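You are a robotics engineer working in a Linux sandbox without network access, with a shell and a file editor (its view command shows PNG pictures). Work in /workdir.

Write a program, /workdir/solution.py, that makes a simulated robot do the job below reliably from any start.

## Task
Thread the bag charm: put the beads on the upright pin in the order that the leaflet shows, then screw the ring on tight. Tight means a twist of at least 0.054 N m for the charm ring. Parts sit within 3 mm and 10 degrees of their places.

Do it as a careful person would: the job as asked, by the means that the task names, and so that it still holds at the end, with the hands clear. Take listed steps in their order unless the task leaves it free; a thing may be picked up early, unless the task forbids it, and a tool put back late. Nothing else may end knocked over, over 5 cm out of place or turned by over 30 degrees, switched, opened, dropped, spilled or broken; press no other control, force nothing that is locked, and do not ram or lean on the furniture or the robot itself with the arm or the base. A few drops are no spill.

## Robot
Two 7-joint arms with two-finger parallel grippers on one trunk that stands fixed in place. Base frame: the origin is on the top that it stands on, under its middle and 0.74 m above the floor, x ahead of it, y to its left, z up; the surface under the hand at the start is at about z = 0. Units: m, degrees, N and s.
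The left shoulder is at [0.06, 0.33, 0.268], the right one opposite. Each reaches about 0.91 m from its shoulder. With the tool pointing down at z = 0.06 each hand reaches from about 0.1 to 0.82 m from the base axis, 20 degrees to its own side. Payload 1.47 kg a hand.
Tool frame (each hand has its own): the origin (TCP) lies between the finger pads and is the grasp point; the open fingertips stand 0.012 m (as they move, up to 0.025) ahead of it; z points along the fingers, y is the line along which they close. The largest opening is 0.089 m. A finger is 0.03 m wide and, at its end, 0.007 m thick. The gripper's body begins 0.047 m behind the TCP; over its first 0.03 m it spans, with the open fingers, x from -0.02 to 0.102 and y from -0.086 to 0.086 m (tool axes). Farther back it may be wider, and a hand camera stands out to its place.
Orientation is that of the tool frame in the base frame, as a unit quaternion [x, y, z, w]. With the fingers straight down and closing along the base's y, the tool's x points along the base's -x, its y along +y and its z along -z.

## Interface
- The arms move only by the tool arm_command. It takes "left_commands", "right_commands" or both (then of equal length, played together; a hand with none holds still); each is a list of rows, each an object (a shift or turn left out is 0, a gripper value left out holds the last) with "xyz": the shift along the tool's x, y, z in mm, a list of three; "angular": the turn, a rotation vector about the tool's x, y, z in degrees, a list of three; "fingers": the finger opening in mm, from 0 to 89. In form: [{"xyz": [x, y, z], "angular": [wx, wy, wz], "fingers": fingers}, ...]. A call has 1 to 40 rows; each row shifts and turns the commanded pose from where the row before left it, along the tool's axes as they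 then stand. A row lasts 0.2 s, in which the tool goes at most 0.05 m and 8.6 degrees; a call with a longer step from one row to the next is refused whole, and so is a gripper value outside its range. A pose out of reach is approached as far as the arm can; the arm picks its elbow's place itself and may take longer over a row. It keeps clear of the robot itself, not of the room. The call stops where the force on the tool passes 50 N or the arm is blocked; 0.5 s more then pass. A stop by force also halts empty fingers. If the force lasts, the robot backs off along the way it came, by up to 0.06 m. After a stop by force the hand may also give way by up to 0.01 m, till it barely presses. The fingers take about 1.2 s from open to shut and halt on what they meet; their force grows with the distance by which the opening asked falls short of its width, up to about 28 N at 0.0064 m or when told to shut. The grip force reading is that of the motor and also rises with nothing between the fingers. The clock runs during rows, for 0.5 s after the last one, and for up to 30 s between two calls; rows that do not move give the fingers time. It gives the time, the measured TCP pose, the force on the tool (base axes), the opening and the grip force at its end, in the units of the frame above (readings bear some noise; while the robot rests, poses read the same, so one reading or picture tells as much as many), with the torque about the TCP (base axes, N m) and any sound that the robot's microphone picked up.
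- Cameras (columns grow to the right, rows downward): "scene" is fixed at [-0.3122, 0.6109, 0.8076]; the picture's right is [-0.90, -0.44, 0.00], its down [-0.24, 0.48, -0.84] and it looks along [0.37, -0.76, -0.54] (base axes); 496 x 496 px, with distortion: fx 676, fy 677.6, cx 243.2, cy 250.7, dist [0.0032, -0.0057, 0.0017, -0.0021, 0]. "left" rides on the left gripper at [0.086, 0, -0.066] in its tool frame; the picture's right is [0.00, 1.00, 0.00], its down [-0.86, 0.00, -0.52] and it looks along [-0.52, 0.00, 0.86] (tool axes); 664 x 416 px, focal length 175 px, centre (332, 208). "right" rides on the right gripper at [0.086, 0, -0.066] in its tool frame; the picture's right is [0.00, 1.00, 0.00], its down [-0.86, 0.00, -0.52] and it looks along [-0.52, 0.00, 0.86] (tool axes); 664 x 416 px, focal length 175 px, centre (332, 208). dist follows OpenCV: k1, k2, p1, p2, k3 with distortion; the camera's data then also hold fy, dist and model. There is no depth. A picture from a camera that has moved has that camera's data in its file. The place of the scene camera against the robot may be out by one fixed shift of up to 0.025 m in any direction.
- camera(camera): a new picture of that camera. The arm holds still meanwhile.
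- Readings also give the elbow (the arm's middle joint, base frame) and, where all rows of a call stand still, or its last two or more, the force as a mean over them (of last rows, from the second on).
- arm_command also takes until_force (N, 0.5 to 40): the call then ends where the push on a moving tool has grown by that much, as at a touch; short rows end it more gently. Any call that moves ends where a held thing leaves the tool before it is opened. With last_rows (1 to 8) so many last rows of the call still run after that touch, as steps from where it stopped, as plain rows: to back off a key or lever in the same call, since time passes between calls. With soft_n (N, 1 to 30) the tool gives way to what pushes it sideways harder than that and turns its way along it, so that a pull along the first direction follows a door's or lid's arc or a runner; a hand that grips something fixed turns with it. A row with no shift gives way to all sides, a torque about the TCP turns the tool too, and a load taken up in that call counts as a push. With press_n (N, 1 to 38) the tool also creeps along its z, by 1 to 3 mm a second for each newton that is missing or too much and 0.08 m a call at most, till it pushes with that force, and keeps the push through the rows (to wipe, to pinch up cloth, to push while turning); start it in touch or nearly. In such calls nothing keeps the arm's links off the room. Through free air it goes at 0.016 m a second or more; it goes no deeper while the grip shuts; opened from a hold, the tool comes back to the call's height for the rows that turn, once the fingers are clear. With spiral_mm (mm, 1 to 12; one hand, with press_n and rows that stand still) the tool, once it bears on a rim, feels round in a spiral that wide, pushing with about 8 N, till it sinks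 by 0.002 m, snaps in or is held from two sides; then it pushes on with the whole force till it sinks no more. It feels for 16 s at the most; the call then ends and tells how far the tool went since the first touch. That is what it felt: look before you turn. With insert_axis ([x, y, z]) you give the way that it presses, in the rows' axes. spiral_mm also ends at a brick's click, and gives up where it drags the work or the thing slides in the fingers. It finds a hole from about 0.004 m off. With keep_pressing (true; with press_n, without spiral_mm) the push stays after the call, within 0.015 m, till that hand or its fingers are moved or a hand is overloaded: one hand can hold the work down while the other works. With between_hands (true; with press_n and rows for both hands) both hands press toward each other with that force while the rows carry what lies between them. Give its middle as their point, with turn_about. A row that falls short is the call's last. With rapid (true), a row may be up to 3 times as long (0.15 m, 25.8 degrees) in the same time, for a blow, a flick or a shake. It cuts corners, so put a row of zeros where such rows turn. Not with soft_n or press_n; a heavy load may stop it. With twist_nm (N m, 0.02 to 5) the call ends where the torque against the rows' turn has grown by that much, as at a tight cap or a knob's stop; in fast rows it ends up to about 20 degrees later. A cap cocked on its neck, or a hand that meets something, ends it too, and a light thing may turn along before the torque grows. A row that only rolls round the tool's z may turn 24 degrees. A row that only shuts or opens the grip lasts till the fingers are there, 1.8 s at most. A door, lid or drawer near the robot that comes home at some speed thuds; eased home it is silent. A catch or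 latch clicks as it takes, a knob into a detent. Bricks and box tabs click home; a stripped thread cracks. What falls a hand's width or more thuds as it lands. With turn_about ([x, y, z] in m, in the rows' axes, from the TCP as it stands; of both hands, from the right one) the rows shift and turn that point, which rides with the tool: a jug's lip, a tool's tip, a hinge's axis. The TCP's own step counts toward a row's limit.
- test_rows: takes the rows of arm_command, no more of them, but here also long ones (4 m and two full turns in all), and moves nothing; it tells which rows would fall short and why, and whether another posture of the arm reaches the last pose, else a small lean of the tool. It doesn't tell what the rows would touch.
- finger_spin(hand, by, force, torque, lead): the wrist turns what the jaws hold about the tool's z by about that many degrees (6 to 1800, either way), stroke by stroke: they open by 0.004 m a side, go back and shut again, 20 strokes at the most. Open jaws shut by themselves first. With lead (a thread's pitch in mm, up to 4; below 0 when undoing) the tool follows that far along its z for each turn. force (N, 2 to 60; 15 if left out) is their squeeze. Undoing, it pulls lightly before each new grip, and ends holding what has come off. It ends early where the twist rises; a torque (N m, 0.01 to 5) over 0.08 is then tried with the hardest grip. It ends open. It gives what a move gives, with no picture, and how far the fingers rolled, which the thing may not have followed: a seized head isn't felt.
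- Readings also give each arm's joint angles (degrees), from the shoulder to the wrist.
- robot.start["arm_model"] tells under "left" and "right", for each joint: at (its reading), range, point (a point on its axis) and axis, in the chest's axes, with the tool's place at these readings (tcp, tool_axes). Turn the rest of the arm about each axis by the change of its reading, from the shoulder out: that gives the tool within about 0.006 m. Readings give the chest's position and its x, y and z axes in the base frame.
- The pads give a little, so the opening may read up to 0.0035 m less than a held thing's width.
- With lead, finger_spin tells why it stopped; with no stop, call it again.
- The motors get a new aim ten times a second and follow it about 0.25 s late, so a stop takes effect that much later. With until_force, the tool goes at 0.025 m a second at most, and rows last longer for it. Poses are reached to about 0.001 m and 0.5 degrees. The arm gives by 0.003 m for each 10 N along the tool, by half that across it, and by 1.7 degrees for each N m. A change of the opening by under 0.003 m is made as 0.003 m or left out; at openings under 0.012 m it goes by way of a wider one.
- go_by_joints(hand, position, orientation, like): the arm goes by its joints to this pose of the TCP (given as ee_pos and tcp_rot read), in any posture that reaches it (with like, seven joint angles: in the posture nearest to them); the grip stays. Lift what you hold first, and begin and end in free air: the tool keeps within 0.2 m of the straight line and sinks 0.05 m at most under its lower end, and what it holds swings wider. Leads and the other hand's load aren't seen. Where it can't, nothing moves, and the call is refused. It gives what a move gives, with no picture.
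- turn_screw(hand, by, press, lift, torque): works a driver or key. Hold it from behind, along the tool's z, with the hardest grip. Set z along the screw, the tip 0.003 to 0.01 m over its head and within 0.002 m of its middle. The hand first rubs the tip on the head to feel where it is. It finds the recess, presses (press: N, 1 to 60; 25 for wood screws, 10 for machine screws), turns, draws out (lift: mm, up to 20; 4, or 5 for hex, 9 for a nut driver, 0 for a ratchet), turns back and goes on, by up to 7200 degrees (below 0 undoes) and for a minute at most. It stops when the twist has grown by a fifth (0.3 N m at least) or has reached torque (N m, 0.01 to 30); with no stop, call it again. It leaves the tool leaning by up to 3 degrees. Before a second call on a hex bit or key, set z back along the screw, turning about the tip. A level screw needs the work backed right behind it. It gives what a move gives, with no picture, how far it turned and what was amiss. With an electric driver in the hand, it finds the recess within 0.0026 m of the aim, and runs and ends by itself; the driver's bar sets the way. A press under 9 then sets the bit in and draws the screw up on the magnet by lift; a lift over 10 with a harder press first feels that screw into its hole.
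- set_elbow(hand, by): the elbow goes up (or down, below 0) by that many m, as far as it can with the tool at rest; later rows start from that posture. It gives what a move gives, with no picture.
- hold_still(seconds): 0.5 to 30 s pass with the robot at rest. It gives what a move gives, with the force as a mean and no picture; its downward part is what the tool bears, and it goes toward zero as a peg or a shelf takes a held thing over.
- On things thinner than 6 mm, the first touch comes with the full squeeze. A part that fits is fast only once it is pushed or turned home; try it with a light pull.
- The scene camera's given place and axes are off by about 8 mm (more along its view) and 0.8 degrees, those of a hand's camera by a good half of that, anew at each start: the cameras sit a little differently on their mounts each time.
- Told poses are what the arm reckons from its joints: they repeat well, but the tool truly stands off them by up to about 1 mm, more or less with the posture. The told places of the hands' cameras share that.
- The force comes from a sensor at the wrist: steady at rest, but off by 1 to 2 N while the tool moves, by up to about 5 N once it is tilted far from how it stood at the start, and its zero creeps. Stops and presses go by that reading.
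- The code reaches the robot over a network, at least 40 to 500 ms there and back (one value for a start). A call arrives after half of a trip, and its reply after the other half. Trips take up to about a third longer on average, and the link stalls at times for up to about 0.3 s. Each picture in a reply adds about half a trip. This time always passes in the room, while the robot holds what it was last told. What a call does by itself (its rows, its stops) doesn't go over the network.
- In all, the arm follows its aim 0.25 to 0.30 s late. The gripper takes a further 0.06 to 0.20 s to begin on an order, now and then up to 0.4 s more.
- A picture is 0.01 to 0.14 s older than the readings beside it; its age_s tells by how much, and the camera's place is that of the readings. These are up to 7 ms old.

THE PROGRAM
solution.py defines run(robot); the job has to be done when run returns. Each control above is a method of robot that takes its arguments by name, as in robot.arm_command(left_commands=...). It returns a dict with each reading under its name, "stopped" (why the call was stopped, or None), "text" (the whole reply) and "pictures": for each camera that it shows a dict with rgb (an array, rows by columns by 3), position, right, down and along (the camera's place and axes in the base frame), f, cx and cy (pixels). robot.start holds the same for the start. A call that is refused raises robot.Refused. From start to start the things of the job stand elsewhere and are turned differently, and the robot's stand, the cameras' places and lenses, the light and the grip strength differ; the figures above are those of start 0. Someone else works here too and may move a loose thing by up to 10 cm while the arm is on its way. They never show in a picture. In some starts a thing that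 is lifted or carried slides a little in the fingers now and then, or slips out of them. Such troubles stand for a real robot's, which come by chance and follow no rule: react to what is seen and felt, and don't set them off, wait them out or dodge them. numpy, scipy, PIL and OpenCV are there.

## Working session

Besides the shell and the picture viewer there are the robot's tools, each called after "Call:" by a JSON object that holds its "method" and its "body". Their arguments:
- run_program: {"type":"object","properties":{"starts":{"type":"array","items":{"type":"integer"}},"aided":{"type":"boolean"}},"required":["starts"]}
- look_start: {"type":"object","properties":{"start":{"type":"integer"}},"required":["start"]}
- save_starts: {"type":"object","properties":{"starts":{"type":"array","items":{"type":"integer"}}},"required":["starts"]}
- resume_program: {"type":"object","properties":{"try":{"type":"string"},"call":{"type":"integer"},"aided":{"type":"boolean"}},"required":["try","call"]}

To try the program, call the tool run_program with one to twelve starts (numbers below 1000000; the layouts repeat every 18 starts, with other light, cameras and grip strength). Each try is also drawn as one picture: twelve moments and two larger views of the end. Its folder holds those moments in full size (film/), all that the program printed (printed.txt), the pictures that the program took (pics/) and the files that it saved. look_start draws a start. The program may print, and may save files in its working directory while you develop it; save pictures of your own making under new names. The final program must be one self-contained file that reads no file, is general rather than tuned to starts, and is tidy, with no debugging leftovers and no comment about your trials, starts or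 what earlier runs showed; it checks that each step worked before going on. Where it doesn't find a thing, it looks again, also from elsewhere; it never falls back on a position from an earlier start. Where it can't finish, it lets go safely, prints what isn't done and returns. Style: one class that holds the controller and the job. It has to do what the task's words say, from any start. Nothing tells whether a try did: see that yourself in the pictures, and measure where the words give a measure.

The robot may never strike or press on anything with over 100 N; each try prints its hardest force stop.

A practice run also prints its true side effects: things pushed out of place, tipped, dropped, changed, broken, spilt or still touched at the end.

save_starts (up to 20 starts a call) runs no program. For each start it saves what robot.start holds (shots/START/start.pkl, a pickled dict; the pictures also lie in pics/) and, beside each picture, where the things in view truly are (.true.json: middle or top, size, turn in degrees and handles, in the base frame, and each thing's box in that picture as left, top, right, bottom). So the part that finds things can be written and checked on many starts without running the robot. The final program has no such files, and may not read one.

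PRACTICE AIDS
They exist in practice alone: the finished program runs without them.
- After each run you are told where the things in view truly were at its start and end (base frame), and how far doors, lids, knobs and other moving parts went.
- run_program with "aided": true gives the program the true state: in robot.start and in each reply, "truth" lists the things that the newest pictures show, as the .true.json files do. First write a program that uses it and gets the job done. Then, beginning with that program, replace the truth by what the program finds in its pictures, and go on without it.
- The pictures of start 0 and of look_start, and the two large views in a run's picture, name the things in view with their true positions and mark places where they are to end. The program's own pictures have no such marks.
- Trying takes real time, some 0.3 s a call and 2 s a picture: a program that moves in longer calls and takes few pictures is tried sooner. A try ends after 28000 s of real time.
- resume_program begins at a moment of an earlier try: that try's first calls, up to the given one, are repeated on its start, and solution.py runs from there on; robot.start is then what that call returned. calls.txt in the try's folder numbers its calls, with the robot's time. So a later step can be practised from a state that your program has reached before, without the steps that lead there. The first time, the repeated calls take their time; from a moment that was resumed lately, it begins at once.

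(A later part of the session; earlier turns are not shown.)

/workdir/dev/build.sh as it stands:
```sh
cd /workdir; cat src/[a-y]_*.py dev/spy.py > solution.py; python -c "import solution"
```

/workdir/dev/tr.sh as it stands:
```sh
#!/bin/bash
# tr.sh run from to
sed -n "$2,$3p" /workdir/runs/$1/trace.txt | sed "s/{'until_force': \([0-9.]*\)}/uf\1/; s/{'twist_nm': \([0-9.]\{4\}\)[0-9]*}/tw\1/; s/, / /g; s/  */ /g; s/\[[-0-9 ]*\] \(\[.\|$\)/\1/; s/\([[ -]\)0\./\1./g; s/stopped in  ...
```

```bash
cd /workdir && sed -n 301,600p src/d_job.py; cat src/z_run.py; cat dev/spy.py
```

```text
            self.fingers(0)
            width = SIZE[kind][int(kind == "gold" and abs(route["axis"][1]) > 0.8)]
            if self.grips(width):
                self.parts = [other for other in self.parts if other is not part]
                self.held = dict(route, kind=kind, width=width)
            else:
                self.fingers(route["opening"])
        self.back_out()
        return self.held is not None

    def free_spots(self):
        """The roomiest places on the mats, one on each half of either mat."""
        pegs = self.placed(PEGS, self.station)[0]
        posts = np.vstack([np.column_stack([pegs[:, :2], np.zeros((len(pegs), 3))]), self.robot_posts() + [0, 0, 0.035, 0, 0]]
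                          + [self.part_posts(part) + [0, 0, 0.004, 0, 0] for part in self.parts])
        for x, y, dx, dy in MATS:
            for half in (1, -1):
                grid = np.mgrid[x - dx + 0.015:x + dx - 0.015:13j, y:y + half * (dy - 0.015):12j, MAT_TOP:MAT_TOP:1j]
                spots = self.placed(grid.reshape(3, -1).T, self.station)[0]
                yield spots[self.post_distance(spots, posts)[1].min(1).argmax()]

    def put_down(self):
        """Set the held part down on a mat, as upright as can be, where there is room to take it again."""
        kind, middle, routes = self.held["kind"], self.held["middle"], []
        costs = self.setting_costs(kind, middle, self.held["axis"])
        for spot in self.free_spots():
            part = self.new_part({"kind": kind, "tilt": 0, "yaw": 0, "at": spot, "range": 1.0, "sure": False})
            for i, heading in itertools.product(np.argsort(costs)[:3], range(0, 360, 20)):
                route = self.ground_route(part, self.stance(spot + 0.009 * UP, heading, LEANS[i], middle))
                if route and not route["in_the_way"]:
                    routes.append(dict(route, cost=route["cost"] + costs[i], part=dict(part, yaw=heading)))
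        for last in (False, False, True):
            route = self.go_to([self.hand], routes, OPENING)
            if route is None:
                self.feel_down(self.where()[2], step=0.003)
                break
            if self.reach_down(route) or last:
                self.parts.append(route["part"])
                break
            self.back_out()
            for other in routes:
                other["cost"] += 5 * (other["part"]["at"] is route["part"]["at"])
        self.release()
        self.back_out()

    # ------------------------------------------------------------------ threading

    def thread_routes(self, kind):
        """Poses from which to sight the pin, and then over and down it, for each heading."""
        routes = []
        for turn in range(0, 360, 10):
            heading = self.station[2] + turn
            ahead, left = self.level(heading), self.level(heading + 90)
            spots = [(0.05, 0.035, TRAVEL_Z), (0.05, 0.035, 0.11), (0.05, -0.035, 0.11),
                     (0, 0, PIN_TOP + 0.025), (0, 0, min(self.stack_top + 0.012, PIN_TOP))]
            poses = [self.stance(self.pin * [1, 1, 0] - back * ahead + side * left + z * UP, heading)
                     for back, side, z in spots]
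            if kind == "ring":
                poses.append(self.stance(self.pin, heading - FIRST_TURN))
            askew = abs(self.wrap(turn, 90)) if kind in SQUARE else 0
            routes.append({"poses": poses, "heading": heading, "cost": min(askew, 15) / 4})
        return routes

    @property
    def foot(self):
        """The middle of the held part's lower face, in the tool's axes."""
        return self.held["middle"] - self.middle_height(self.held["kind"]) * self.held["axis"]

    def sight(self, route):
        """Look at the pin from two sides and place the held part afresh; gives the pin's tip."""
        aheads, likeness, lines = np.arange(-50, 61), 0.0, []
        for pose in route["poses"][1:3]:
            self.move(pose)
            view = self.look()
            likeness += self.held_likeness(view, aheads)
            lines.append(self.pin_offset(view))
        forward = self.level(route["heading"]) @ self.pose()[1]
        slides = STRIP_STEP * aheads - (self.held["middle"] - TOE) @ forward
        self.held["middle"] += slides[np.argmax(likeness * np.exp(-(slides / 0.012) ** 2))] * forward
        across, offsets, _ = zip(*lines)
        return self.pin + np.linalg.lstsq(across, offsets, rcond=None)[0]

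    def caught(self):
        """Tug the held part forth and back; True if the pin holds it both ways."""
        start, ends = self.pose(), []
        for way in (1, -1):
            self.move((start[0] + way * 0.013 * self.level(self.heading()), start[1]), step=0.0007, until_force=2.5)
            if not self.now["stopped"]:
                return False
            ends.append(self.pose()[0])
        return self.move((np.mean(ends, 0), start[1]), step=0.001)

    def thread(self):
        """Put the held part over the pin's tip; True once it is on."""
        route = self.go_to([self.hand], self.thread_routes(self.held["kind"]), OPENING)
        if route is None:
            return False
        tip, heading = self.sight(route), route["heading"]
        self.rise(PIN_TOP + 0.02)
        self.move(self.stance(tip + 0.015 * UP, heading, held=self.foot))
        for aim in np.vstack([tip, tip + 0.0017 * self.level(heading + np.array([0, 180, 60, 240, 120, 300]))]):
            self.settle(*self.stance(aim + 0.005 * UP, heading, held=self.foot), UP)
            self.feel_down(0.014)
            if self.where(self.foot)[2] < PIN_TOP - (0.002 if self.held["kind"] == "ring" else 0.005):
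                if self.caught():
                    self.station[:2] += 0.4 * (aim - self.pin)[:2]
                    return True
                break
            self.shift(0.005 * UP)
        self.rise()
        return False

    def lower_bead(self):
        """Carry the bead down the pin, onto the stack."""
        self.feel_down(max(0.0, self.where(self.foot)[2] - self.stack_top - 0.005), step=0.004)
        self.feel_down(0.01)

    def meet_on_pin(self, kind):
        """Shut the fingers round the pin where a part of this kind comes to rest; True if it is there."""
        if np.linalg.norm((self.where() - self.pin)[:2]) > 0.02:
            return False
        seat = PIN_TOP - 0.002 if kind == "ring" else self.stack_top + 0.002
        self.move(*[self.stance(np.r_[self.pin[:2], z], self.heading()) for z in (self.where()[2], seat)],
                  step=0.004, until_force=4)
        return self.fingers(0.008) > 0.011

    # ------------------------------------------------------------------ the ring

    def loop_stance(self, heading, lean, over=0.0):
        """The pose that grips the loop of the ring on the pin."""
        held = LOOP_GRIP - [0.009 * (lean == LEAN), 0, 0]
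        return self.stance(self.pin * [1, 1, 0] + (LOOP_Z + over) * UP, heading, lean, held)

    def screw_routes(self, headings, sweep):
        """Strokes about the pin from these headings, with the hand as upright as there is room for."""
        turns = [(0, 0.05), (sweep, 0.05)] + [(turn, 0.0) for turn in np.linspace(sweep, 0, 4)]
        return [{"heading": heading, "lean": lean, "sweep": sweep, "cost": abs(lean) / 25,
                 "poses": [self.loop_stance(heading - turn, lean, over) for turn, over in turns]}
                for lean in (0, -10, -18, -26, LEAN) for heading in headings]

    def twist(self):
        """The torque on the hand about the pin."""
        return (self.reading("torque") + np.cross(self.pose()[0] - self.pin, self.reading("contact_force")))[2]

    def turn_to(self, heading, lean, step, **options):
        """Turn the hand about the pin, by `step` degrees a row."""
        turn = self.wrap(heading - self.heading())
        headings = heading - np.linspace(turn, 0, 2 + int(abs(turn) / step))[1:]
        return self.move(*[self.loop_stance(each, lean) for each in headings], **options)

    def turn_by(self, turn, **options):
        """Turn the hand, as it stands, clockwise about the pin."""
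        place, tool = self.pose()
        spins = Rotation.from_rotvec(np.outer(np.linspace(0, -turn, 3 + int(turn / 2))[1:], UP), degrees=True)
        return self.move(*[(self.pin + spin @ (place - self.pin), spin @ tool) for spin in spins.as_matrix()], **options)

    def start_ring(self):
        """Start the ring on its thread and pinch its loop, which turns that to the hand's heading; True if it stands."""
        self.held = None
        self.turn_by(FIRST_TURN, until_force=8)
        self.release()
        self.shift(0.012 * UP, step=0.003)
        width = self.fingers(0)
        self.fingers(OPENING)
        return 0.002 < width < 0.008

    def stroke(self, route, enough):
        """Grip the loop, turn it to the route's end or till it resists with `enough`, and let go.

        Gives the heading of the loop's plane, and the twist that it bore at rest.
        """
        free = self.twist()
        if self.fingers(0) < LOOP_WIRE / 2:
            raise RuntimeError("the ring does not stand on the pin")
        self.turn_to(route["heading"] - route["sweep"], route["lean"], route["sweep"] / 36, twist_nm=enough + 0.025)
        for _ in range(4 if self.now["stopped"] else 0):
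            if self.twist() - free < enough + 0.015:
                self.turn_by(0.8)
        edgewise = np.clip((self.reading("grip_width") - LOOP_WIRE) / (LOOP_WIDTH - LOOP_WIRE), 0, 1)
        yaw, twist = self.heading() - np.degrees(np.arcsin(edgewise)), self.twist()
        self.fingers(LOOP_OPENING)
        return yaw, twist - self.twist()

    def screw(self, yaw):
        """Screw the ring down by quarter turns, gripping its loop by the faces and the edges in turn.

        Only the faces bear the last, hard part. `yaw` is the heading of the loop's plane.
        """
        route, snug = None, False
        for _ in range(60):
            turn = route and (route["heading"] - yaw + 8) % 90 - 8
            if route is None or turn > route["sweep"] - 5:
                self.rise(PIN_TOP + 0.06)
                routes = self.screw_routes((yaw, yaw + 180), 30) if snug else self.screw_routes(range(0, 360, 15), 90)
                route = self.go_to(HANDS, routes, LOOP_OPENING)
                if route is None:
                    raise RuntimeError("there is no room to turn the ring")
                turn = (route["heading"] - yaw + 8) % 90 - 8
                self.move(self.loop_stance(route["heading"] - turn, route["lean"], 0.05))
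                self.move(self.loop_stance(route["heading"] - turn, route["lean"]), step=0.005, until_force=5)
            self.turn_to(route["heading"] - turn, route["lean"], 5.5)
            yaw, twist = self.stroke(route, TIGHT if snug else SNUG)
            if twist > TIGHT:
                return twist
            if snug != (twist > SNUG):
                route, snug = None, not snug
        raise RuntimeError("the ring does not get tight")

    # ------------------------------------------------------------------ the job

    def deliver(self, kind):
        """Try once to bring a part of this kind onto the pin; True if the fingers are shut on it there."""
        self.waiting = []
        try:
            if not self.pick(self.choose(kind)):
                return False
            if not (self.held["ready"] and (self.thread() or self.thread())):
                self.put_down()
                return False
            if kind == "ring":
                return True
            self.lower_bead()
        except InterruptedError:
            pass
        self.release()
        if self.meet_on_pin(kind):
            return True
        self.note_loss()
        return False

    def note_loss(self):
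        """Take the empty hand away, and have the next search start from where it was."""
        self.lost_at = self.where()
        self.forget_doubtful()
        self.release()
        self.back_out()

    def put_on(self, kind):
        """Put a part of this kind on the pin, and leave the open hand just over it."""
        self.forget_doubtful()
        for _ in range(40):
            if not self.deliver(kind):
                continue
            if kind != "ring":
                self.release()
                self.shift(0.01 * UP, step=0.004)
                self.stack_top += SIZE[kind][1]
                return
            if self.start_ring():
                return
            self.note_loss()
        raise RuntimeError(f"the {kind} part could not be put on the pin")

    def work(self):
        self.needed = self.survey() + ["ring"]
        self.threaders = [hand for hand in HANDS if self.plans(hand, self.thread_routes("white"), OPENING)]
        while self.needed:
            self.put_on(self.needed[0])
            self.needed.pop(0)
            self.rise()
        twist = self.screw(self.heading())
        self.rise(PIN_TOP + 0.11)
        print(f"Done: the beads are on the pin, and the ring bore a twist of {twist:.2f} N m.")

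    def give_up(self, reason):
        """Say what is left to do, let go of what is held, and take the hand clear."""
        undone = "the whole job" if self.stack_top == COLLAR_TOP else ", ".join(self.needed + ["tightening the ring"])
        print(f"Not done: {undone}. Reason: {reason}.")
        with contextlib.suppress(InterruptedError, self.robot.Refused):
            if self.held:
                self.rise()
                self.put_down()
        with contextlib.suppress(self.robot.Refused):
            self.release()
            self.rise(PIN_TOP + 0.11)


def run(robot):
    job = CharmThreader(robot)
    try:
        job.work()
    except (RuntimeError, robot.Refused) as reason:
        job.give_up(reason)

import pickle, time, traceback
np.set_printoptions(suppress=True, linewidth=200, precision=4)
class Spy:
    def __init__(s, robot): s._r=robot; s.start=robot.start; s.Refused=robot.Refused; s.out=open('trace.txt','w')
    def __getattr__(s, name):
        f=getattr(s._r,name)
        def call(**k):
            try: r=f(**k)
            except s.Refused as e:
                print('  REFUSED',name,e,file=s.out); raise
            if name!='camera' and name!='test_rows':
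                h=k.get('hand') or ('left' if 'left_commands' in k else 'right' if 'right_commands' in k else s.h); s.h=h
                ex=[l[:400] for l in r['text'].split('\n') if not l.startswith(('left_','right_','time','chest','left joints','right joints','stops so far','head pan'))]
                rows=k.get(h+'_commands',[])
                print('  %s %s n%d %s t%.0f'%(name[:3],h[0],len(rows),{a:b for a,b in k.items() if a in('until_force','twist_nm')} or rows[0].get('fingers','') if rows else '',r['time']),r[h+'_ee_pos'],'F',r[h+'_contact_force'],'Tz',r[h+'_torque'][2],'w',r[h+'_grip_width'],np.round(r[h+'_joint angles']).astype(int),ex or '',file=s.out,flush=True)
            return r
        return call
class Logged(CharmThreader):
    log=[]; tag='survey'; T=[]
    def say(s,*a): print(*a,file=s.robot.out,flush=True)
    def look(s):
        import sys
        r=s.robot.camera(camera=s.hand); s.T=r.get('truth',[]); tag=sys._getframe(1).f_code.co_name+' '+s.tag
        s.log.append(dict(tag=tag,hand=s.hand,pic=dict(r['pictures'][s.hand],rgb=cv2.imencode('.jpg',r['pictures'][s.hand]['rgb'],[1,97,cv2.IMWRITE_JPEG_SAMPLING_FACTOR,cv2.IMWRITE_JPEG_SAMPLING_FACTOR_444])[1]),truth=s.T,stack=s.stack_top,station=s.station,leaflet=s.leaflet,now={k:v for k,v in s.now.items() if k not in('pictures','truth','arm_model')}))
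        s.say(' LOOK',len(s.log)-2,tag)
        return s.develop(r['pictures'][s.hand],s.hand)
    def show(s,*names):
        for t in s.T:
            if any(t['name'].startswith(n) for n in names) and 'gift' not in t['name']: s.say('   T',t['name'],t['centre'],t.get('yaw'),t.get('tilt'))
    def go_to(s,*a,**k):
        t=time.time(); r=super().go_to(*a,**k); s.say('GO',s.hand,r and {k:round(float(v),3) for k,v in r.items() if np.isscalar(v)},'%.1fs'%(time.time()-t)); return r
    def plans(s,hand,*a,**k):
        r=super().plans(hand,*a,**k); s.say(' plans',hand,[(float(round(p['cost'],2)),np.round(p['way'][-1]).astype(int).tolist(),len(p['way'])) for p in r[:1]]); return r
    def settle(s,*a): s.taps=getattr(s,'taps',0)+1; return super().settle(*a)
    def name(s): return 'charm ring' if s.tag=='ring' else s.tag+' '
    def sight(s,route):
        f=s.foot.copy(); tip=super().sight(route); s.say('SIGHT',(tip-s.pin)*1000,(s.foot-f)*1000,s.where(s.foot)); s.show(s.name(),'charm pin')
        d=(s.foot-f)[0]*1414
        if abs(d)>2: print('[slid %.1f]'%d,end=' ')
        return tip
    def take_in(s,r):
        try: return super().take_in(r)
        except InterruptedError:
            import sys; f=[x.name for x in traceback.extract_stack() if x.name in('pick','put_down','thread','sight','caught','lower_bead','swing')]
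            print('[SLIP %s %s w%.1f]'%(s.held['kind'],'/'.join(dict.fromkeys(f)),s.reading('grip_width')*1e3),end=' '); s.say('SLIP'); raise
    def thread(s):
        s.taps=0; r=super().thread(); print(s.tag,s.hand[0],s.taps,'' if r else 'FAIL w%.1f'%(s.reading('grip_width')*1000),end='; '); return r
    def meet_on_pin(s,k):
        r=super().meet_on_pin(k); s.say('MEET',r); return r
    def choose(s,kind):
        s.say('==',kind); s.tag=kind; n=len(s.log); p=super().choose(kind); s.say(' CHOSE',p['at'],p['tilt'],p['yaw'],{k:round(float(v),1) for k,v in p['votes'].items() if v})
        if len(s.log)>n: print('[search %s %d]'%(kind,len(s.log)-n),end=' ')
        return p
    def note_parts(s,v):
        r=super().note_parts(v); s.say('  parts',' '.join(p['kind'][:3]+('' if any(p is q for q in r) else '?')+('/%d:%d'%(p['tilt'],p['yaw']) if p['tilt'] else '') for p in s.parts)); s.show(s.name()); return r
    def tt(s,part):
        T=[t for t in s.T if ('bead' in t['name'] or 'charm ring' in t['name']) and np.linalg.norm((t['centre']-part['at'])[:2])<0.02]
        return '%d'%min(T,key=lambda t:np.linalg.norm((t['centre']-part['at'])[:2])).get('tilt',0) if T else '?'
    def pick(s,part,**k):
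        n=len(part['tried']); m=len(s.log); a=part['at']; r=super().pick(part,**k); t='t%d/%s'%(part['tilt'],s.tt(part))+(' x%d'%(len(s.log)-m-1) if len(s.log)>m+1 else '')
        if not r: print('[no %s%s m%.0f %s]'%(part['kind'],' TRIED' if len(part['tried'])>n else '',1000*np.linalg.norm(part['at']-a),t),end=' ')
        elif not s.held['ready'] or s.waiting: print('[move %s l%d %s]'%(part['kind'],s.held['lean'],t),end=' ')
        return r
    def stroke(s,r,e):
        y,t=super().stroke(r,e); s.say('STROKE',round(y),round(t,3)); s.strokes=getattr(s,'strokes',0)+1
        if t>SNUG: print('s%d:%.2f'%(s.strokes,t),end=' ')
        return y,t
    def survey(s):
        o=super().survey(); print(len(s.log)-1,'looks',o==['gold','teal','white','pink','purple','white','red','gold'] or o,len(s.parts),'parts'); return o
Job=Logged
def run(robot):
    j=Job(Spy(robot)); j.log.append(dict(tag='START',start=dict(robot.start))); t=time.time()
    try: j.work(); print('DONE',j.now['time'],'wall %.0f cpu %.0f'%(time.time()-t,time.process_time()))
    except Exception: print(traceback.format_exc()[-400:])
    j.tag='end'; j.held=None; j.look(); j.show('charm ring')
    pickle.dump(j.log,open('log.pkl','wb'))
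```

```bash
cd /workdir && export OMP_NUM_THREADS=1 OPENBLAS_NUM_THREADS=1 && sh dev/build.sh && time python dev/routes.py
```

```text
0 ['l', 'r'] te(117,-395) r h122 l45 o76 c3.8  1s
1 ['l', 'r'] ri(560,412) l h243 l45 o26 c4.6  0s
2 ['l', 'r'] te(121,-396) r h126 l45 o81 c4.3  1s
3 ['l', 'r'] te(96,-410) r h105 l45 o71 c2.2  1s | wh(146,-390) r h132 l45 o21 c6.0  5s
4 ['l', 'r'] 
5 ['l', 'r'] te(96,-406) r h109 l45 o88 c3.0  1s | wh(164,-396) r h81 l45 o26 c2.9  1s
6 ['l', 'r'] ri(197,-393) r h76 l45 o26 c2.5  1s
7 ['l', 'r'] te(124,-398) r h125 l45 o71 c9.3 ['white'] 5s | >wh(161,-380) r h86 l45 o21 c1.6  1s | pi(215,-440) r h27 l45 o26 c2.4  1s | re(191,-189) l h240 l45 o26 c2.4  1s
8 ['l', 'r'] te(109,-402) r h122 l45 o88 c3.7  1s
9 ['l', 'r'] te(116,-406) r h116 l45 o26 c3.6  1s | pi(214,-445) r h92 l45 o26 c2.8  1s | ri(198,-387) r h108 l45 o26 c3.5  0s
10 ['l', 'r'] wh(168,-388) r h118 l45 o26 c3.3  1s
11 ['l', 'r'] te(113,-396) r h102 l60 o88 c12.0  5s | wh(153,-378) r h129 l45 o88 c2.0  1s
12 ['l', 'r'] te(112,-401) r h112 l45 o76 c9.7 ['white'] 5s | >wh(148,-387) r h157 l45 o81 c2.2  1s | wh(148,-387) r h157 l45 o81 c2.1  1s | ri(197,-393) r h84 l45 o26 c3.7  0s
13 ['l', 'r'] pi(578,461) l h340 l45 o26 c3.5  1s | ri(567,421) l h241 l45 o26 c2.5  0s
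14 ['l', 'r'] te(114,-395) r h121 l45 o81 c11.8 ['white'] 5s | >wh(157,-390) r h194 l32 o26 c7.0  5s | wh(157,-390) r h184 l32 o26 c7.3  5s | ri(190,-384) r h95 l45 o26 c2.7  1s
15 ['l', 'r'] te(117,-399) r h102 l60 o88 c9.8  5s | pi(216,-438) r h155 l45 o26 c2.1  1s | wh(152,-379) r h164 l45 o88 c10.7 ['ring'] 5s | >ri(190,-383) r h98 l45 o26 c1.3  0s
16 ['l', 'r'] te(109,-398) r h105 l45 o88 c13.5 ['white'] 5s | >wh(141,-401) r h103 l45 o26 c2.5  1s
17 ['l', 'r'] go(198,-139) r h135 l45 o26 c2.2  2s | pi(192,-440) r h26 l45 o26 c2.3  1s | wh(145,-384) r h154 l45 o88 c3.2  1s | ri(187,-395) r h82 l45 o26 c2.3  1s
real	2m22.860s
user	4m34.532s
sys	0m2.559s
```

```bash
cd /workdir && rm -rf /tmp/src_025 && cp -r src /tmp/src_025 && sh dev/build.sh && python -c "import ast;ast.parse(open('solution.py').read())" && du -sh runs
```

```text
643M	runs
```

Call:
{"method": "run_program", "body": {"starts": [11,12,16,15,2,1], "aided": true}}

```text
start 11: the program ran to its end; ended at 1150 s after 471 calls; force stops 0; side effects: none; picture: runs/025_start11/film.png
truly, at the start (base frame, m): gold flat bead middle [0.198, -0.157, 0.01], turned -74.0 degrees; teal round bead middle [0.113, -0.396, 0.013], turned -88.0 degrees; white round bead middle [0.14, -0.14, 0.013], turned -99.0 degrees; pink square bead middle [0.206, -0.44, 0.013], turned -90.0 degrees; purple round bead middle [0.104, -0.202, 0.013], turned -88.0 degrees; white round bead middle [0.153, -0.378, 0.013], turned -96.0 degrees; red round bead middle [0.188, -0.193, 0.013], turned -92.0 degrees; gold flat bead middle [0.114, -0.431, 0.01], turned -106.0 degrees; charm ring middle [0.206, -0.399, 0.022], turned -101.0 degrees; bag charm leaflet middle [0.383, -0.237, 0.133],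 turned -106.0 degrees; pink gift box right front ear middle [0.047, -0.776, 0.002], turned to -0.0 degrees (shut 90.0, open 0.0); powder compact middle [0.086, -0.62, 0.009], turned -90.0 degrees; pink gift box wall top middle [0.156, -0.743, 0.002], turned to -0.0 degrees (shut 90.0, open 0.0); pink gift box inner wall middle [0.156, -0.713, 0.002], turned to -0.0 degrees (shut 90.0, open 0.0); pink gift box front wall middle [0.156, -0.774, 0.002], turned to -0.0 degrees (shut 90.0, open 0.0); pink gift box right side middle [0.047, -0.868, 0.002], turned to -0.0 degrees (shut 90.0, open 0.0)
truly, at the end (base frame, m): gold flat bead middle [0.176, -0.29, 0.037], turned -83.0 degrees; teal round bead middle [0.176, -0.291, 0.048], turned 35.0 degrees; white round bead middle [0.176, -0.29, 0.062], turned -51.0 degrees; pink square bead middle [0.176, -0.29, 0.075], turned 90.0 degrees; purple round bead middle [0.176, -0.29, 0.089], turned -83.0 degrees; white round bead middle [0.176, -0.29, 0.103], turned -97.0 degrees; red round bead middle [0.176, -0.29, 0.117], turned -50.0 degrees; gold flat bead middle [0.176, -0.29, 0.128], turned -47.0 degrees; charm ring middle [0.176, -0.29, 0.15], turned 39.0 degrees; charm pin middle [0.176, -0.29, 0.073], turned -91.0 degrees; black round bead middle [0.156, -0.19, 0.013], turned -90.0 degrees; bag charm leaflet middle [0.383, -0.237, 0.133], turned -106.0 degrees; yellow square bead middle [0.156, -0.44, 0.013], turned -90.0 degrees; mascara carton middle [0.206, -0.62, 0.009], turned -87.0 degrees; powder compact middle [0.086, -0.62, 0.009], turned -90.0 degrees
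truly, parts that move: pink gift box right front ear turns from 90 (shut) to 0 (open) degrees: -0 at the start, -0 to -0 on the way, -0 at the end; pink gift box wall top turns from 90 (shut) to 0 (open) degrees: -0 at the start, -0 to -0 on the way, -0 at the end; pink gift box inner wall turns from 90 (shut) to 0 (open) degrees: -0 at the start, -0 to -0 on the way, -0 at the end; pink gift box front wall turns from 90 (shut) to 0 (open) degrees: -0 at the start, -0 to -0 on the way, -0 at the end; pink gift box right side turns from 90 (shut) to 0 (open) degrees: -0 at the start, -0 to -0 on the way, -0 at the end; pink gift box left front ear turns from 90 (shut) to 0 (open) degrees: -0 at the start, -0 to -0 on the way, -0 at the end
3 looks True 11 parts
gold l 1 ; [move white l45 t0/0] [no teal m1 t0/0] teal r 1 ; white l 1 ; [no pink m1 t0/0] pink r 1 ; purple l 1 ; white r 1 ; red l 1 ; gold r 1 ; ring r 1 ; s17:0.07 s18:0.13 Done: the beads are on the pin, and the ring bore a twist of 0.13 N m.
DONE 1149.4 wall 2306 cpu 37

start 12: the program ran to its end; ended at 921 s after 457 calls; force stops 0; side effects: none; picture: runs/025_start12/film.png
truly, at the start (base frame, m): gold flat bead middle [0.198, -0.157, 0.01], turned -104.0 degrees; teal round bead middle [0.112, -0.401, 0.013], turned -98.0 degrees; white round bead middle [0.139, -0.149, 0.013], turned -107.0 degrees; pink square bead middle [0.187, -0.439, 0.013], turned -96.0 degrees; purple round bead middle [0.097, -0.199, 0.013], turned -77.0 degrees; white round bead middle [0.148, -0.387, 0.013], turned -103.0 degrees; red round bead middle [0.205, -0.19, 0.013], turned -92.0 degrees; gold flat bead middle [0.126, -0.441, 0.01], turned -73.0 degrees; charm ring middle [0.197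, -0.393, 0.022], turned -86.0 degrees; bag charm leaflet middle [0.453, -0.266, 0.133], turned -83.0 degrees; pink gift box right front ear middle [0.047, -0.776, 0.002], turned to -0.0 degrees (shut 90.0, open 0.0); pink gift box wall top middle [0.156, -0.743, 0.002], turned to -0.0 degrees (shut 90.0, open 0.0); pink gift box inner wall middle [0.156, -0.713, 0.002], turned to -0.0 degrees (shut 90.0, open 0.0); powder compact middle [0.086, -0.62, 0.009], turned -90.0 degrees; pink gift box front wall middle [0.156, -0.774, 0.002], turned to -0.0 degrees (shut 90.0, open 0.0); pink gift box right side middle [0.047, -0.868, 0.002], turned to -0.0 degrees (shut 90.0, open 0.0)
truly, at the end (base frame, m): gold flat bead middle [0.176, -0.291, 0.037], turned -122.0 degrees; teal round bead middle [0.175, -0.29, 0.048], turned -66.0 degrees; white round bead middle [0.176, -0.291, 0.062], turned -80.0 degrees; pink square bead middle [0.176, -0.29, 0.075], turned 0.0 degrees; purple round bead middle [0.176, -0.291, 0.089], turned -55.0 degrees; white round bead middle [0.176, -0.29, 0.103], turned -97.0 degrees; red round bead middle [0.176, -0.29, 0.117], turned -88.0 degrees; gold flat bead middle [0.176, -0.291, 0.128], turned 7.0 degrees; charm ring middle [0.176, -0.29, 0.15], turned -11.0 degrees; charm pin middle [0.176, -0.29, 0.073], turned -91.0 degrees; black round bead middle [0.156, -0.19, 0.013], turned -90.0 degrees; yellow square bead middle [0.157, -0.44, 0.013], turned -90.0 degrees; bag charm leaflet middle [0.453, -0.266, 0.133], turned -83.0 degrees; mascara carton middle [0.206, -0.62, 0.009], turned -87.0 degrees; powder compact middle [0.086, -0.62, 0.009], turned -90.0 degrees
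truly, parts that move: pink gift box right front ear turns from 90 (shut) to 0 (open) degrees: -0 at the start, -0 to -0 on the way, -0 at the end; pink gift box wall top turns from 90 (shut) to 0 (open) degrees: -0 at the start, -0 to -0 on the way, -0 at the end; pink gift box inner wall turns from 90 (shut) to 0 (open) degrees: -0 at the start, -0 to -0 on the way, -0 at the end; pink gift box front wall turns from 90 (shut) to 0 (open) degrees: -0 at the start, -0 to -0 on the way, -0 at the end; pink gift box right side turns from 90 (shut) to 0 (open) degrees: -0 at the start, -0 to -0 on the way, -0 at the end; pink gift box left front ear turns from 90 (shut) to 0 (open) degrees: -0 at the start, -0 to -0 on the way, -0 at the end
3 looks True 10 parts
gold l 1 ; [search teal 2] [move white l45 t0/0] [no teal m0 t0/0] teal r 1 ; white l 1 ; pink r 1 ; purple l 1 ; white l 1 ; red l 1 ; gold r 1 ; ring r 1 ; s16:0.06 s17:0.13 Done: the beads are on the pin, and the ring bore a twist of 0.13 N m.
DONE 921.0 wall 1659 cpu 37

start 16: the program ran to its end; ended at 1192 s after 552 calls; force stops 0; side effects: none; picture: runs/025_start16/film.png
truly, at the start (base frame, m): gold flat bead middle [0.191, -0.136, 0.01], turned -104.0 degrees; teal round bead middle [0.109, -0.398, 0.013], turned -85.0 degrees; pink square bead middle [0.21, -0.427, 0.013], turned -85.0 degrees; white round bead middle [0.141, -0.401, 0.013], turned -82.0 degrees; gold flat bead middle [0.108, -0.454, 0.01], turned -93.0 degrees; charm ring middle [0.191, -0.382, 0.022], turned -76.0 degrees; bag charm leaflet middle [0.454, -0.239, 0.133], turned -84.0 degrees; pink gift box right front ear middle [0.047, -0.776, 0.002], turned to -0.0 degrees (shut 90.0, open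 0.0); powder compact middle [0.086, -0.62, 0.009], turned -90.0 degrees; pink gift box wall top middle [0.156, -0.743, 0.002], turned to -0.0 degrees (shut 90.0, open 0.0); pink gift box inner wall middle [0.156, -0.713, 0.002], turned to -0.0 degrees (shut 90.0, open 0.0); pink gift box front wall middle [0.156, -0.774, 0.002], turned to -0.0 degrees (shut 90.0, open 0.0); pink gift box right side middle [0.047, -0.868, 0.002], turned to -0.0 degrees (shut 90.0, open 0.0); mascara carton middle [0.206, -0.62, 0.009], turned -87.0 degrees; pink gift box middle [0.156, -0.868, 0.002], turned 180.0 degrees; pink gift box left front ear middle [0.265, -0.776, 0.002], turned to -0.0 degrees (shut 90.0, open 0.0)
truly, at the end (base frame, m): gold flat bead middle [0.176, -0.29, 0.128], turned -100.0 degrees; teal round bead middle [0.176, -0.29, 0.048], turned -50.0 degrees; white round bead middle [0.176, -0.29, 0.062], turned -103.0 degrees; pink square bead middle [0.176, -0.29, 0.075], turned -1.0 degrees; purple round bead middle [0.176, -0.29, 0.089], turned -93.0 degrees; white round bead middle [0.176, -0.29, 0.103], turned -63.0 degrees; red round bead middle [0.176, -0.29, 0.117], turned -105.0 degrees; gold flat bead middle [0.177, -0.29, 0.037], turned -30.0 degrees; charm ring middle [0.176, -0.29, 0.15], turned -21.0 degrees; charm pin middle [0.176, -0.29, 0.073], turned -91.0 degrees; black round bead middle [0.156, -0.19, 0.013], turned -90.0 degrees; yellow square bead middle [0.156, -0.44, 0.013], turned -90.0 degrees; bag charm leaflet middle [0.454, -0.239, 0.133], turned -84.0 degrees; mascara carton middle [0.206, -0.62, 0.009], turned -87.0 degrees; powder compact middle [0.086, -0.62, 0.009], turned -90.0 degrees
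truly, parts that move: pink gift box right front ear turns from 90 (shut) to 0 (open) degrees: -0 at the start, -0 to -0 on the way, -0 at the end; pink gift box wall top turns from 90 (shut) to 0 (open) degrees: -0 at the start, -0 to -0 on the way, -0 at the end; pink gift box inner wall turns from 90 (shut) to 0 (open) degrees: -0 at the start, -0 to -0 on the way, -0 at the end; pink gift box front wall turns from 90 (shut) to 0 (open) degrees: -0 at the start, -0 to -0 on the way, -0 at the end; pink gift box right side turns from 90 (shut) to 0 (open) degrees: -0 at the start, -0 to -0 on the way, -0 at the end; pink gift box left front ear turns from 90 (shut) to 0 (open) degrees: -0 at the start, -0 to -0 on the way, -0 at the end
3 looks True 10 parts
[no white m1 t0/0] [search gold 3] gold r 1 ; [move white l45 t0/0] [no teal m0 t0/0] teal r 1 ; [no gold m1 t0/0] white r 1 ; pink r 1 ; purple r 1 ; [no gold m1 t0/0] [search white 12] white r 1 ; red r 1 ; gold r 1 ; ring r 1 ; s16:0.09 s17:0.18 Done: the beads are on the pin, and the ring bore a twist of 0.18 N m.
DONE 1191.6 wall 1986 cpu 64

start 15: the program ran to its end; ended at 1229 s after 531 calls; force stops 0; side effects: none; picture: runs/025_start15/film.png
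truly, at the start (base frame, m): gold flat bead middle [0.188, -0.147, 0.01], turned -93.0 degrees; teal round bead middle [0.117, -0.399, 0.013], turned -88.0 degrees; white round bead middle [0.116, -0.154, 0.013], turned -95.0 degrees; pink square bead middle [0.216, -0.438, 0.013], turned -100.0 degrees; purple round bead middle [0.102, -0.197, 0.013], turned -98.0 degrees; white round bead middle [0.152, -0.379, 0.013], turned -86.0 degrees; red round bead middle [0.202, -0.182, 0.013], turned -88.0 degrees; gold flat bead middle [0.121, -0.431, 0.01], turned -87.0 degrees; charm ring middle [0.19, -0.383, 0.022], turned -92.0 degrees; pink gift box right front ear middle [0.047, -0.776, 0.002], turned to -0.0 degrees (shut 90.0, open 0.0); pink gift box wall top middle [0.156, -0.743, 0.002], turned to -0.0 degrees (shut 90.0, open 0.0); pink gift box inner wall middle [0.156, -0.713, 0.002], turned to -0.0 degrees (shut 90.0, open 0.0); powder compact middle [0.086, -0.62, 0.009], turned -90.0 degrees; pink gift box front wall middle [0.156, -0.774, 0.002], turned to -0.0 degrees (shut 90.0, open 0.0); pink gift box right side middle [0.047, -0.868, 0.002], turned to -0.0 degrees (shut 90.0, open 0.0); mascara carton middle [0.206, -0.62, 0.009], turned -87.0 degrees
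truly, at the end (base frame, m): teal round bead middle [0.177, -0.289, 0.048], turned -69.0 degrees; white round bead middle [0.176, -0.29, 0.103], turned -17.0 degrees; pink square bead middle [0.176, -0.29, 0.075], turned -1.0 degrees; purple round bead middle [0.176, -0.29, 0.089], turned -89.0 degrees; white round bead middle [0.176, -0.29, 0.062], turned -110.0 degrees; red round bead middle [0.176, -0.29, 0.117], turned -112.0 degrees; gold flat bead middle [0.176, -0.289, 0.128], turned -8.0 degrees; charm ring middle [0.176, -0.29, 0.15], turned -18.0 degrees; charm pin middle [0.176, -0.29, 0.073], turned -91.0 degrees; black round bead middle [0.156, -0.19, 0.013], turned -90.0 degrees; yellow square bead middle [0.156, -0.44, 0.013], turned -90.0 degrees; bag charm leaflet middle [0.407, -0.199, 0.133], turned -76.0 degrees; mascara carton middle [0.206, -0.62, 0.009], turned -87.0 degrees; powder compact middle [0.086, -0.62, 0.009], turned -90.0 degrees
truly, parts that move: pink gift box right front ear turns from 90 (shut) to 0 (open) degrees: -0 at the start, -0 to -0 on the way, -0 at the end; pink gift box wall top turns from 90 (shut) to 0 (open) degrees: -0 at the start, -0 to -0 on the way, -0 at the end; pink gift box inner wall turns from 90 (shut) to 0 (open) degrees: -0 at the start, -0 to -0 on the way, -0 at the end; pink gift box front wall turns from 90 (shut) to 0 (open) degrees: -0 at the start, -0 to -0 on the way, -0 at the end; pink gift box right side turns from 90 (shut) to 0 (open) degrees: -0 at the start, -0 to -0 on the way, -0 at the end; pink gift box left front ear turns from 90 (shut) to 0 (open) degrees: -0 at the start, -0 to -0 on the way, -0 at the end
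3 looks True 11 parts
gold l 1 ; [no white m7 t43/0] [no teal m0 t0/0] [no white m5 t0/0] [no teal m2 t0/0] [move ring l45 t0/0] [no white m1 t0/0] [no teal m1 t0/0] [move white l45 t0/0] [no teal m0 t0/0] teal r 1 ; [slid -2.6] white r 1 ; [slid -2.1] pink r 1 ; purple l 1 ; white l 1 ; red l 1 ; [SLIP gold thread/sight w0.0] [search gold 1] gold l 1 ; ring r 1 ; s16:0.09 s17:0.16 Done: the beads are on the pin, and the ring bore a twist of 0.16 N m.
DONE 1228.4 wall 2187 cpu 88

start 2: the program ran to its end; ended at 957 s after 423 calls; force stops 0; side effects: none; picture: runs/025_start2/film.png
truly, at the start (base frame, m): gold flat bead middle [0.196, -0.136, 0.01], turned -89.0 degrees; teal round bead middle [0.121, -0.396, 0.013], turned -89.0 degrees; white round bead middle [0.115, -0.149, 0.013], turned -91.0 degrees; pink square bead middle [0.186, -0.448, 0.013], turned -89.0 degrees; purple round bead middle [0.115, -0.197, 0.013], turned -73.0 degrees; white round bead middle [0.159, -0.402, 0.013], turned -92.0 degrees; red round bead middle [0.187, -0.191, 0.013], turned -87.0 degrees; gold flat bead middle [0.099, -0.435, 0.01], turned -95.0 degrees; charm ring middle [0.199, -0.382, 0.022], turned -63.0 degrees; bag charm leaflet middle [0.404, -0.262, 0.133], turned -77.0 degrees; pink gift box right front ear middle [0.047, -0.776, 0.002], turned to -0.0 degrees (shut 90.0, open 0.0); powder compact middle [0.086, -0.62, 0.009], turned -90.0 degrees; pink gift box wall top middle [0.156, -0.743, 0.002], turned to -0.0 degrees (shut 90.0, open 0.0); pink gift box inner wall middle [0.156, -0.713, 0.002], turned to -0.0 degrees (shut 90.0, open 0.0); pink gift box front wall middle [0.156, -0.774, 0.002], turned to -0.0 degrees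 (shut 90.0, open 0.0); pink gift box right side middle [0.047, -0.868, 0.002], turned to -0.0 degrees (shut 90.0, open 0.0)
truly, at the end (base frame, m): teal round bead middle [0.176, -0.29, 0.048], turned -66.0 degrees; white round bead middle [0.176, -0.29, 0.062], turned -102.0 degrees; pink square bead middle [0.176, -0.29, 0.075], turned -1.0 degrees; purple round bead middle [0.176, -0.29, 0.089], turned -13.0 degrees; white round bead middle [0.176, -0.29, 0.103], turned -54.0 degrees; red round bead middle [0.176, -0.29, 0.117], turned -101.0 degrees; gold flat bead middle [0.176, -0.29, 0.128], turned -76.0 degrees; charm ring middle [0.176, -0.29, 0.15], turned -19.0 degrees; charm pin middle [0.176, -0.29, 0.073], turned -91.0 degrees; black round bead middle [0.156, -0.19, 0.013], turned -90.0 degrees; bag charm leaflet middle [0.404, -0.262, 0.133], turned -77.0 degrees; yellow square bead middle [0.156, -0.44, 0.013], turned -90.0 degrees; mascara carton middle [0.206, -0.62, 0.009], turned -87.0 degrees; powder compact middle [0.086, -0.62, 0.009], turned -90.0 degrees
truly, parts that move: pink gift box right front ear turns from 90 (shut) to 0 (open) degrees: -0 at the start, -0 to -0 on the way, -0 at the end; pink gift box wall top turns from 90 (shut) to 0 (open) degrees: -0 at the start, -0 to -0 on the way, -0 at the end; pink gift box inner wall turns from 90 (shut) to 0 (open) degrees: -0 at the start, -0 to -0 on the way, -0 at the end; pink gift box front wall turns from 90 (shut) to 0 (open) degrees: -0 at the start, -0 to -0 on the way, -0 at the end; pink gift box right side turns from 90 (shut) to 0 (open) degrees: -0 at the start, -0 to -0 on the way, -0 at the end; pink gift box left front ear turns from 90 (shut) to 0 (open) degrees: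 -0 at the start, -0 to -0 on the way, -0 at the end; pink gift box left side turns from 90 (shut) to 0 (open) degrees: -0 at the start, -0 to -0 on the way, -0 at the end
3 looks True 12 parts
[no gold m3 t0/0] gold r 1 ; teal r 1 ; white r 1 ; pink r 1 ; purple l 1 ; white r 1 ; red r 1 ; gold r 1 ; ring r 1 ; s16:0.08 s17:0.14 Done: the beads are on the pin, and the ring bore a twist of 0.14 N m.
DONE 956.6 wall 1726 cpu 28

start 1: the program ran to its end; ended at 921 s after 420 calls; force stops 0; side effects: none; picture: runs/025_start1/film.png
truly, at the start (base frame, m): gold flat bead middle [0.447, 0.186, 0.01], turned 63.0 degrees; teal round bead middle [0.633, 0.342, 0.013], turned 51.0 degrees; white round bead middle [0.398, 0.214, 0.013], turned 59.0 degrees; pink square bead middle [0.587, 0.468, 0.013], turned 44.0 degrees; purple round bead middle [0.486, 0.218, 0.013], turned 45.0 degrees; white round bead middle [0.603, 0.394, 0.013], turned 45.0 degrees; red round bead middle [0.398, 0.274, 0.013], turned 49.0 degrees; gold flat bead middle [0.65, 0.382, 0.01], turned 47.0 degrees; charm ring middle [0.56, 0.412, 0.022], turned 43.0 degrees; bag charm leaflet middle [0.334, 0.491, 0.133], turned 40.0 degrees; charm pin middle [0.504, 0.33, 0.073], turned 45.0 degrees; nail buffer block middle [0.338, -0.083, 0.045], turned 45.0 degrees; black round bead middle [0.448, 0.245, 0.013], turned 45.0 degrees; pink polish bottle middle [0.288, -0.132, 0.035], turned 45.0 degrees; yellow square bead middle [0.624, 0.422, 0.013], turned 45.0 degrees
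truly, at the end (base frame, m): teal round bead middle [0.505, 0.33, 0.048], turned 1.0 degrees; white round bead middle [0.505, 0.33, 0.062], turned 135.0 degrees; pink square bead middle [0.505, 0.33, 0.075], turned 45.0 degrees; purple round bead middle [0.505, 0.33, 0.089], turned 65.0 degrees; white round bead middle [0.505, 0.33, 0.103], turned 50.0 degrees; red round bead middle [0.505, 0.33, 0.117], turned 53.0 degrees; gold flat bead middle [0.505, 0.33, 0.128], turned 71.0 degrees; charm ring middle [0.505, 0.33, 0.15], turned 67.0 degrees; black round bead middle [0.448, 0.245, 0.013], turned 45.0 degrees; bag charm leaflet middle [0.334, 0.491, 0.133], turned 40.0 degrees; yellow square bead middle [0.624, 0.422, 0.013], turned 45.0 degrees; nail buffer block middle [0.338, -0.083, 0.045], turned 45.0 degrees; mascara carton middle [0.716, 0.585, 0.009], turned 48.0 degrees; pink polish bottle middle [0.288, -0.132, 0.035], turned 45.0 degrees; powder compact middle [0.801, 0.5, 0.009], turned 45.0 degrees
truly, parts that move: pink gift box inner wall turns from 90 (shut) to 0 (open) degrees: -0 at the start, -0 to -0 on the way, -0 at the end; pink gift box wall top turns from 90 (shut) to 0 (open) degrees: -0 at the start, -0 to -0 on the way, -0 at the end
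3 looks True 11 parts
[SLIP gold thread w0.0] teal l 1 ; white l 1 ; pink l 1 ; purple l 1 ; white l 1 ; red l 1 ; gold l 1 ; [no ring m1 t0/0] ring l 1 ; s17:0.08 s18:0.12 Done: the beads are on the pin, and the ring bore a twist of 0.12 N m.
DONE 920.0 wall 1737 cpu 28
```

View /workdir/runs/025_start16/film.png

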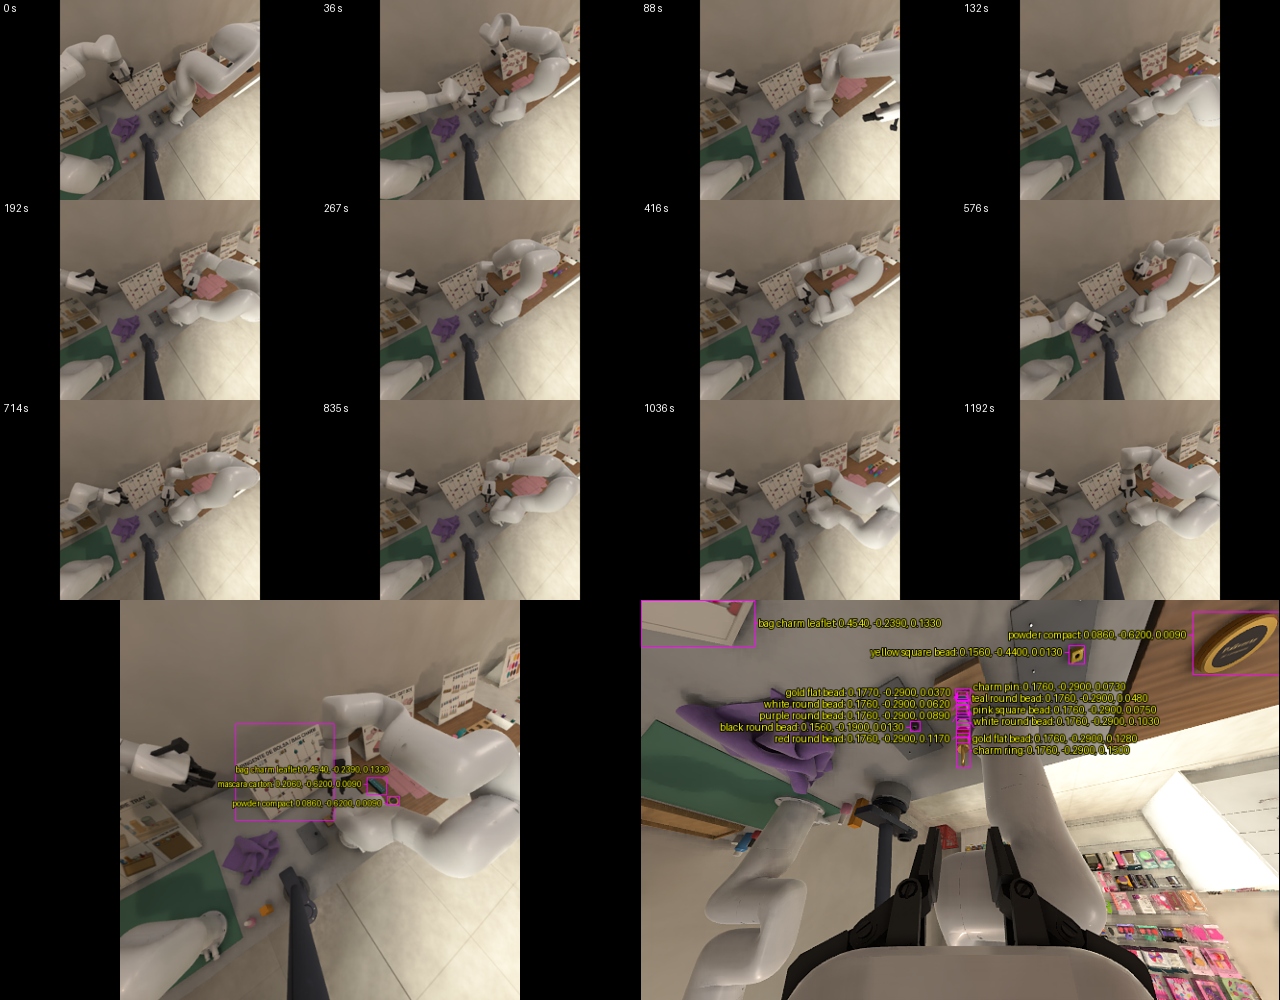

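```bash
cd /workdir && cat dev/t.sh dev/picks.sh dev/moved.py && python dev/moved.py 025_start15 025_start16 025_start11 025_start12 025_start2 025_start1 | cut -c1-220 | head -80
```

```text
#!/bin/bash
cd /workdir; a=$(grep -n "LOOK $2 " runs/$1/trace.txt | cut -d: -f1); b=$(grep -n "LOOK $3 " runs/$1/trace.txt | cut -d: -f1); echo "--- $1"; dev/tr.sh $1 $((a-3)) $b 250 | grep -v "^ plans\|^ go_\|^ parts\|^==\|^ T " | sed "s/'//g; s/opening: /o/; s/heading: /h/; s/lean: /l/; s/cost: /c/; s/ ready.*//; s/ Tz [^ ]*//; s/^ arm //; s/[a-z]* hand out of reach approached as far as the arm can//" | head -${4:-14} | cut -c1-110
#!/bin/bash
# picks.sh run fromlook tolook
a=$(grep -n "LOOK $2 " /workdir/runs/$1/trace.txt | cut -d: -f1); b=$(grep -n "LOOK $3 " /workdir/runs/$1/trace.txt | cut -d: -f1)
/workdir/dev/tr.sh $1 $a $b 300 | grep -v "^ plans\|^ go_\|^ parts\|^GO [a-z]* {'cost'\|^ T \|^==" | grep -v "^ arm . n[0-9]* t[0-9]* [^\"]*$" | sed "s/'//g; s/opening: /o/; s/heading: /h/; s/lean: /l/; s/cost: /c/; s/ ready.*//; s/ Tz [^ ]*//; s/[a-z]* hand out of reach approached as far as the arm can//; s/^ arm //" | awk '/LOOK/{printf "L%s ",$2; next} {if($0!=p) print; p=$0}' | cut -c1-${4:-130}
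import sys; sys.path.insert(0,'/workdir/dev')
from viz import *
for run in sys.argv[1:]:
    L=load(run)[1:]; last={}; print(run,len(L))
    for i,e in enumerate(L):
        names=[t['name'] for t in e['truth']]
        for t in e['truth']:
            if 'centre' not in t: continue
            c=np.array(t['centre']); S=last.setdefault(t['name'],[]); k=(c,t.get('tilt',0),t.get('yaw',0),i)
            near=[n for n,s in enumerate(S) if np.abs(s[0]-c).max()<0.0025 and abs(s[1]-k[1])<10]
            if near: S[near[-1]]=(S[near[-1]][0],k[1],k[2],i); continue
            if S and c[2]<0.03 or 'leaf' in t['name'] and S:
                s=min(S,key=lambda s:np.linalg.norm(s[0]-c))
                if i>3: print('  look',s[3],'->',i,e['tag'],t['name'],(s[0]*1000).astype(int),'->',(c*1000).astype(int),k[1])
            S.append(k)
025_start15 38
  look 8 -> 9 pick teal charm ring [ 190 -383   22] -> [ 182 -409   22] 0
  look 10 -> 10 pick teal white round bead [ 116 -154   13] -> [ 183 -149   13] 0
  look 30 -> 30 look_at gold gold flat bead [ 175 -290   37] -> [ 238 -305    4] 0
025_start16 50
  look 11 -> 11 pick teal white round bead [ 127 -138   13] -> [ 192 -174   13] 0
025_start11 33
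  look 6 -> 7 pick teal white round bead [ 153 -378   13] -> [ 157 -410   13] 0
025_start12 34
  look 9 -> 9 pick teal white round bead [ 139 -149   13] -> [ 181 -154   13] 0
025_start2 32
025_start1 34
  look 9 -> 9 pick teal white round bead [ 139 -149   13] -> [ 181 -154   13] 0
```

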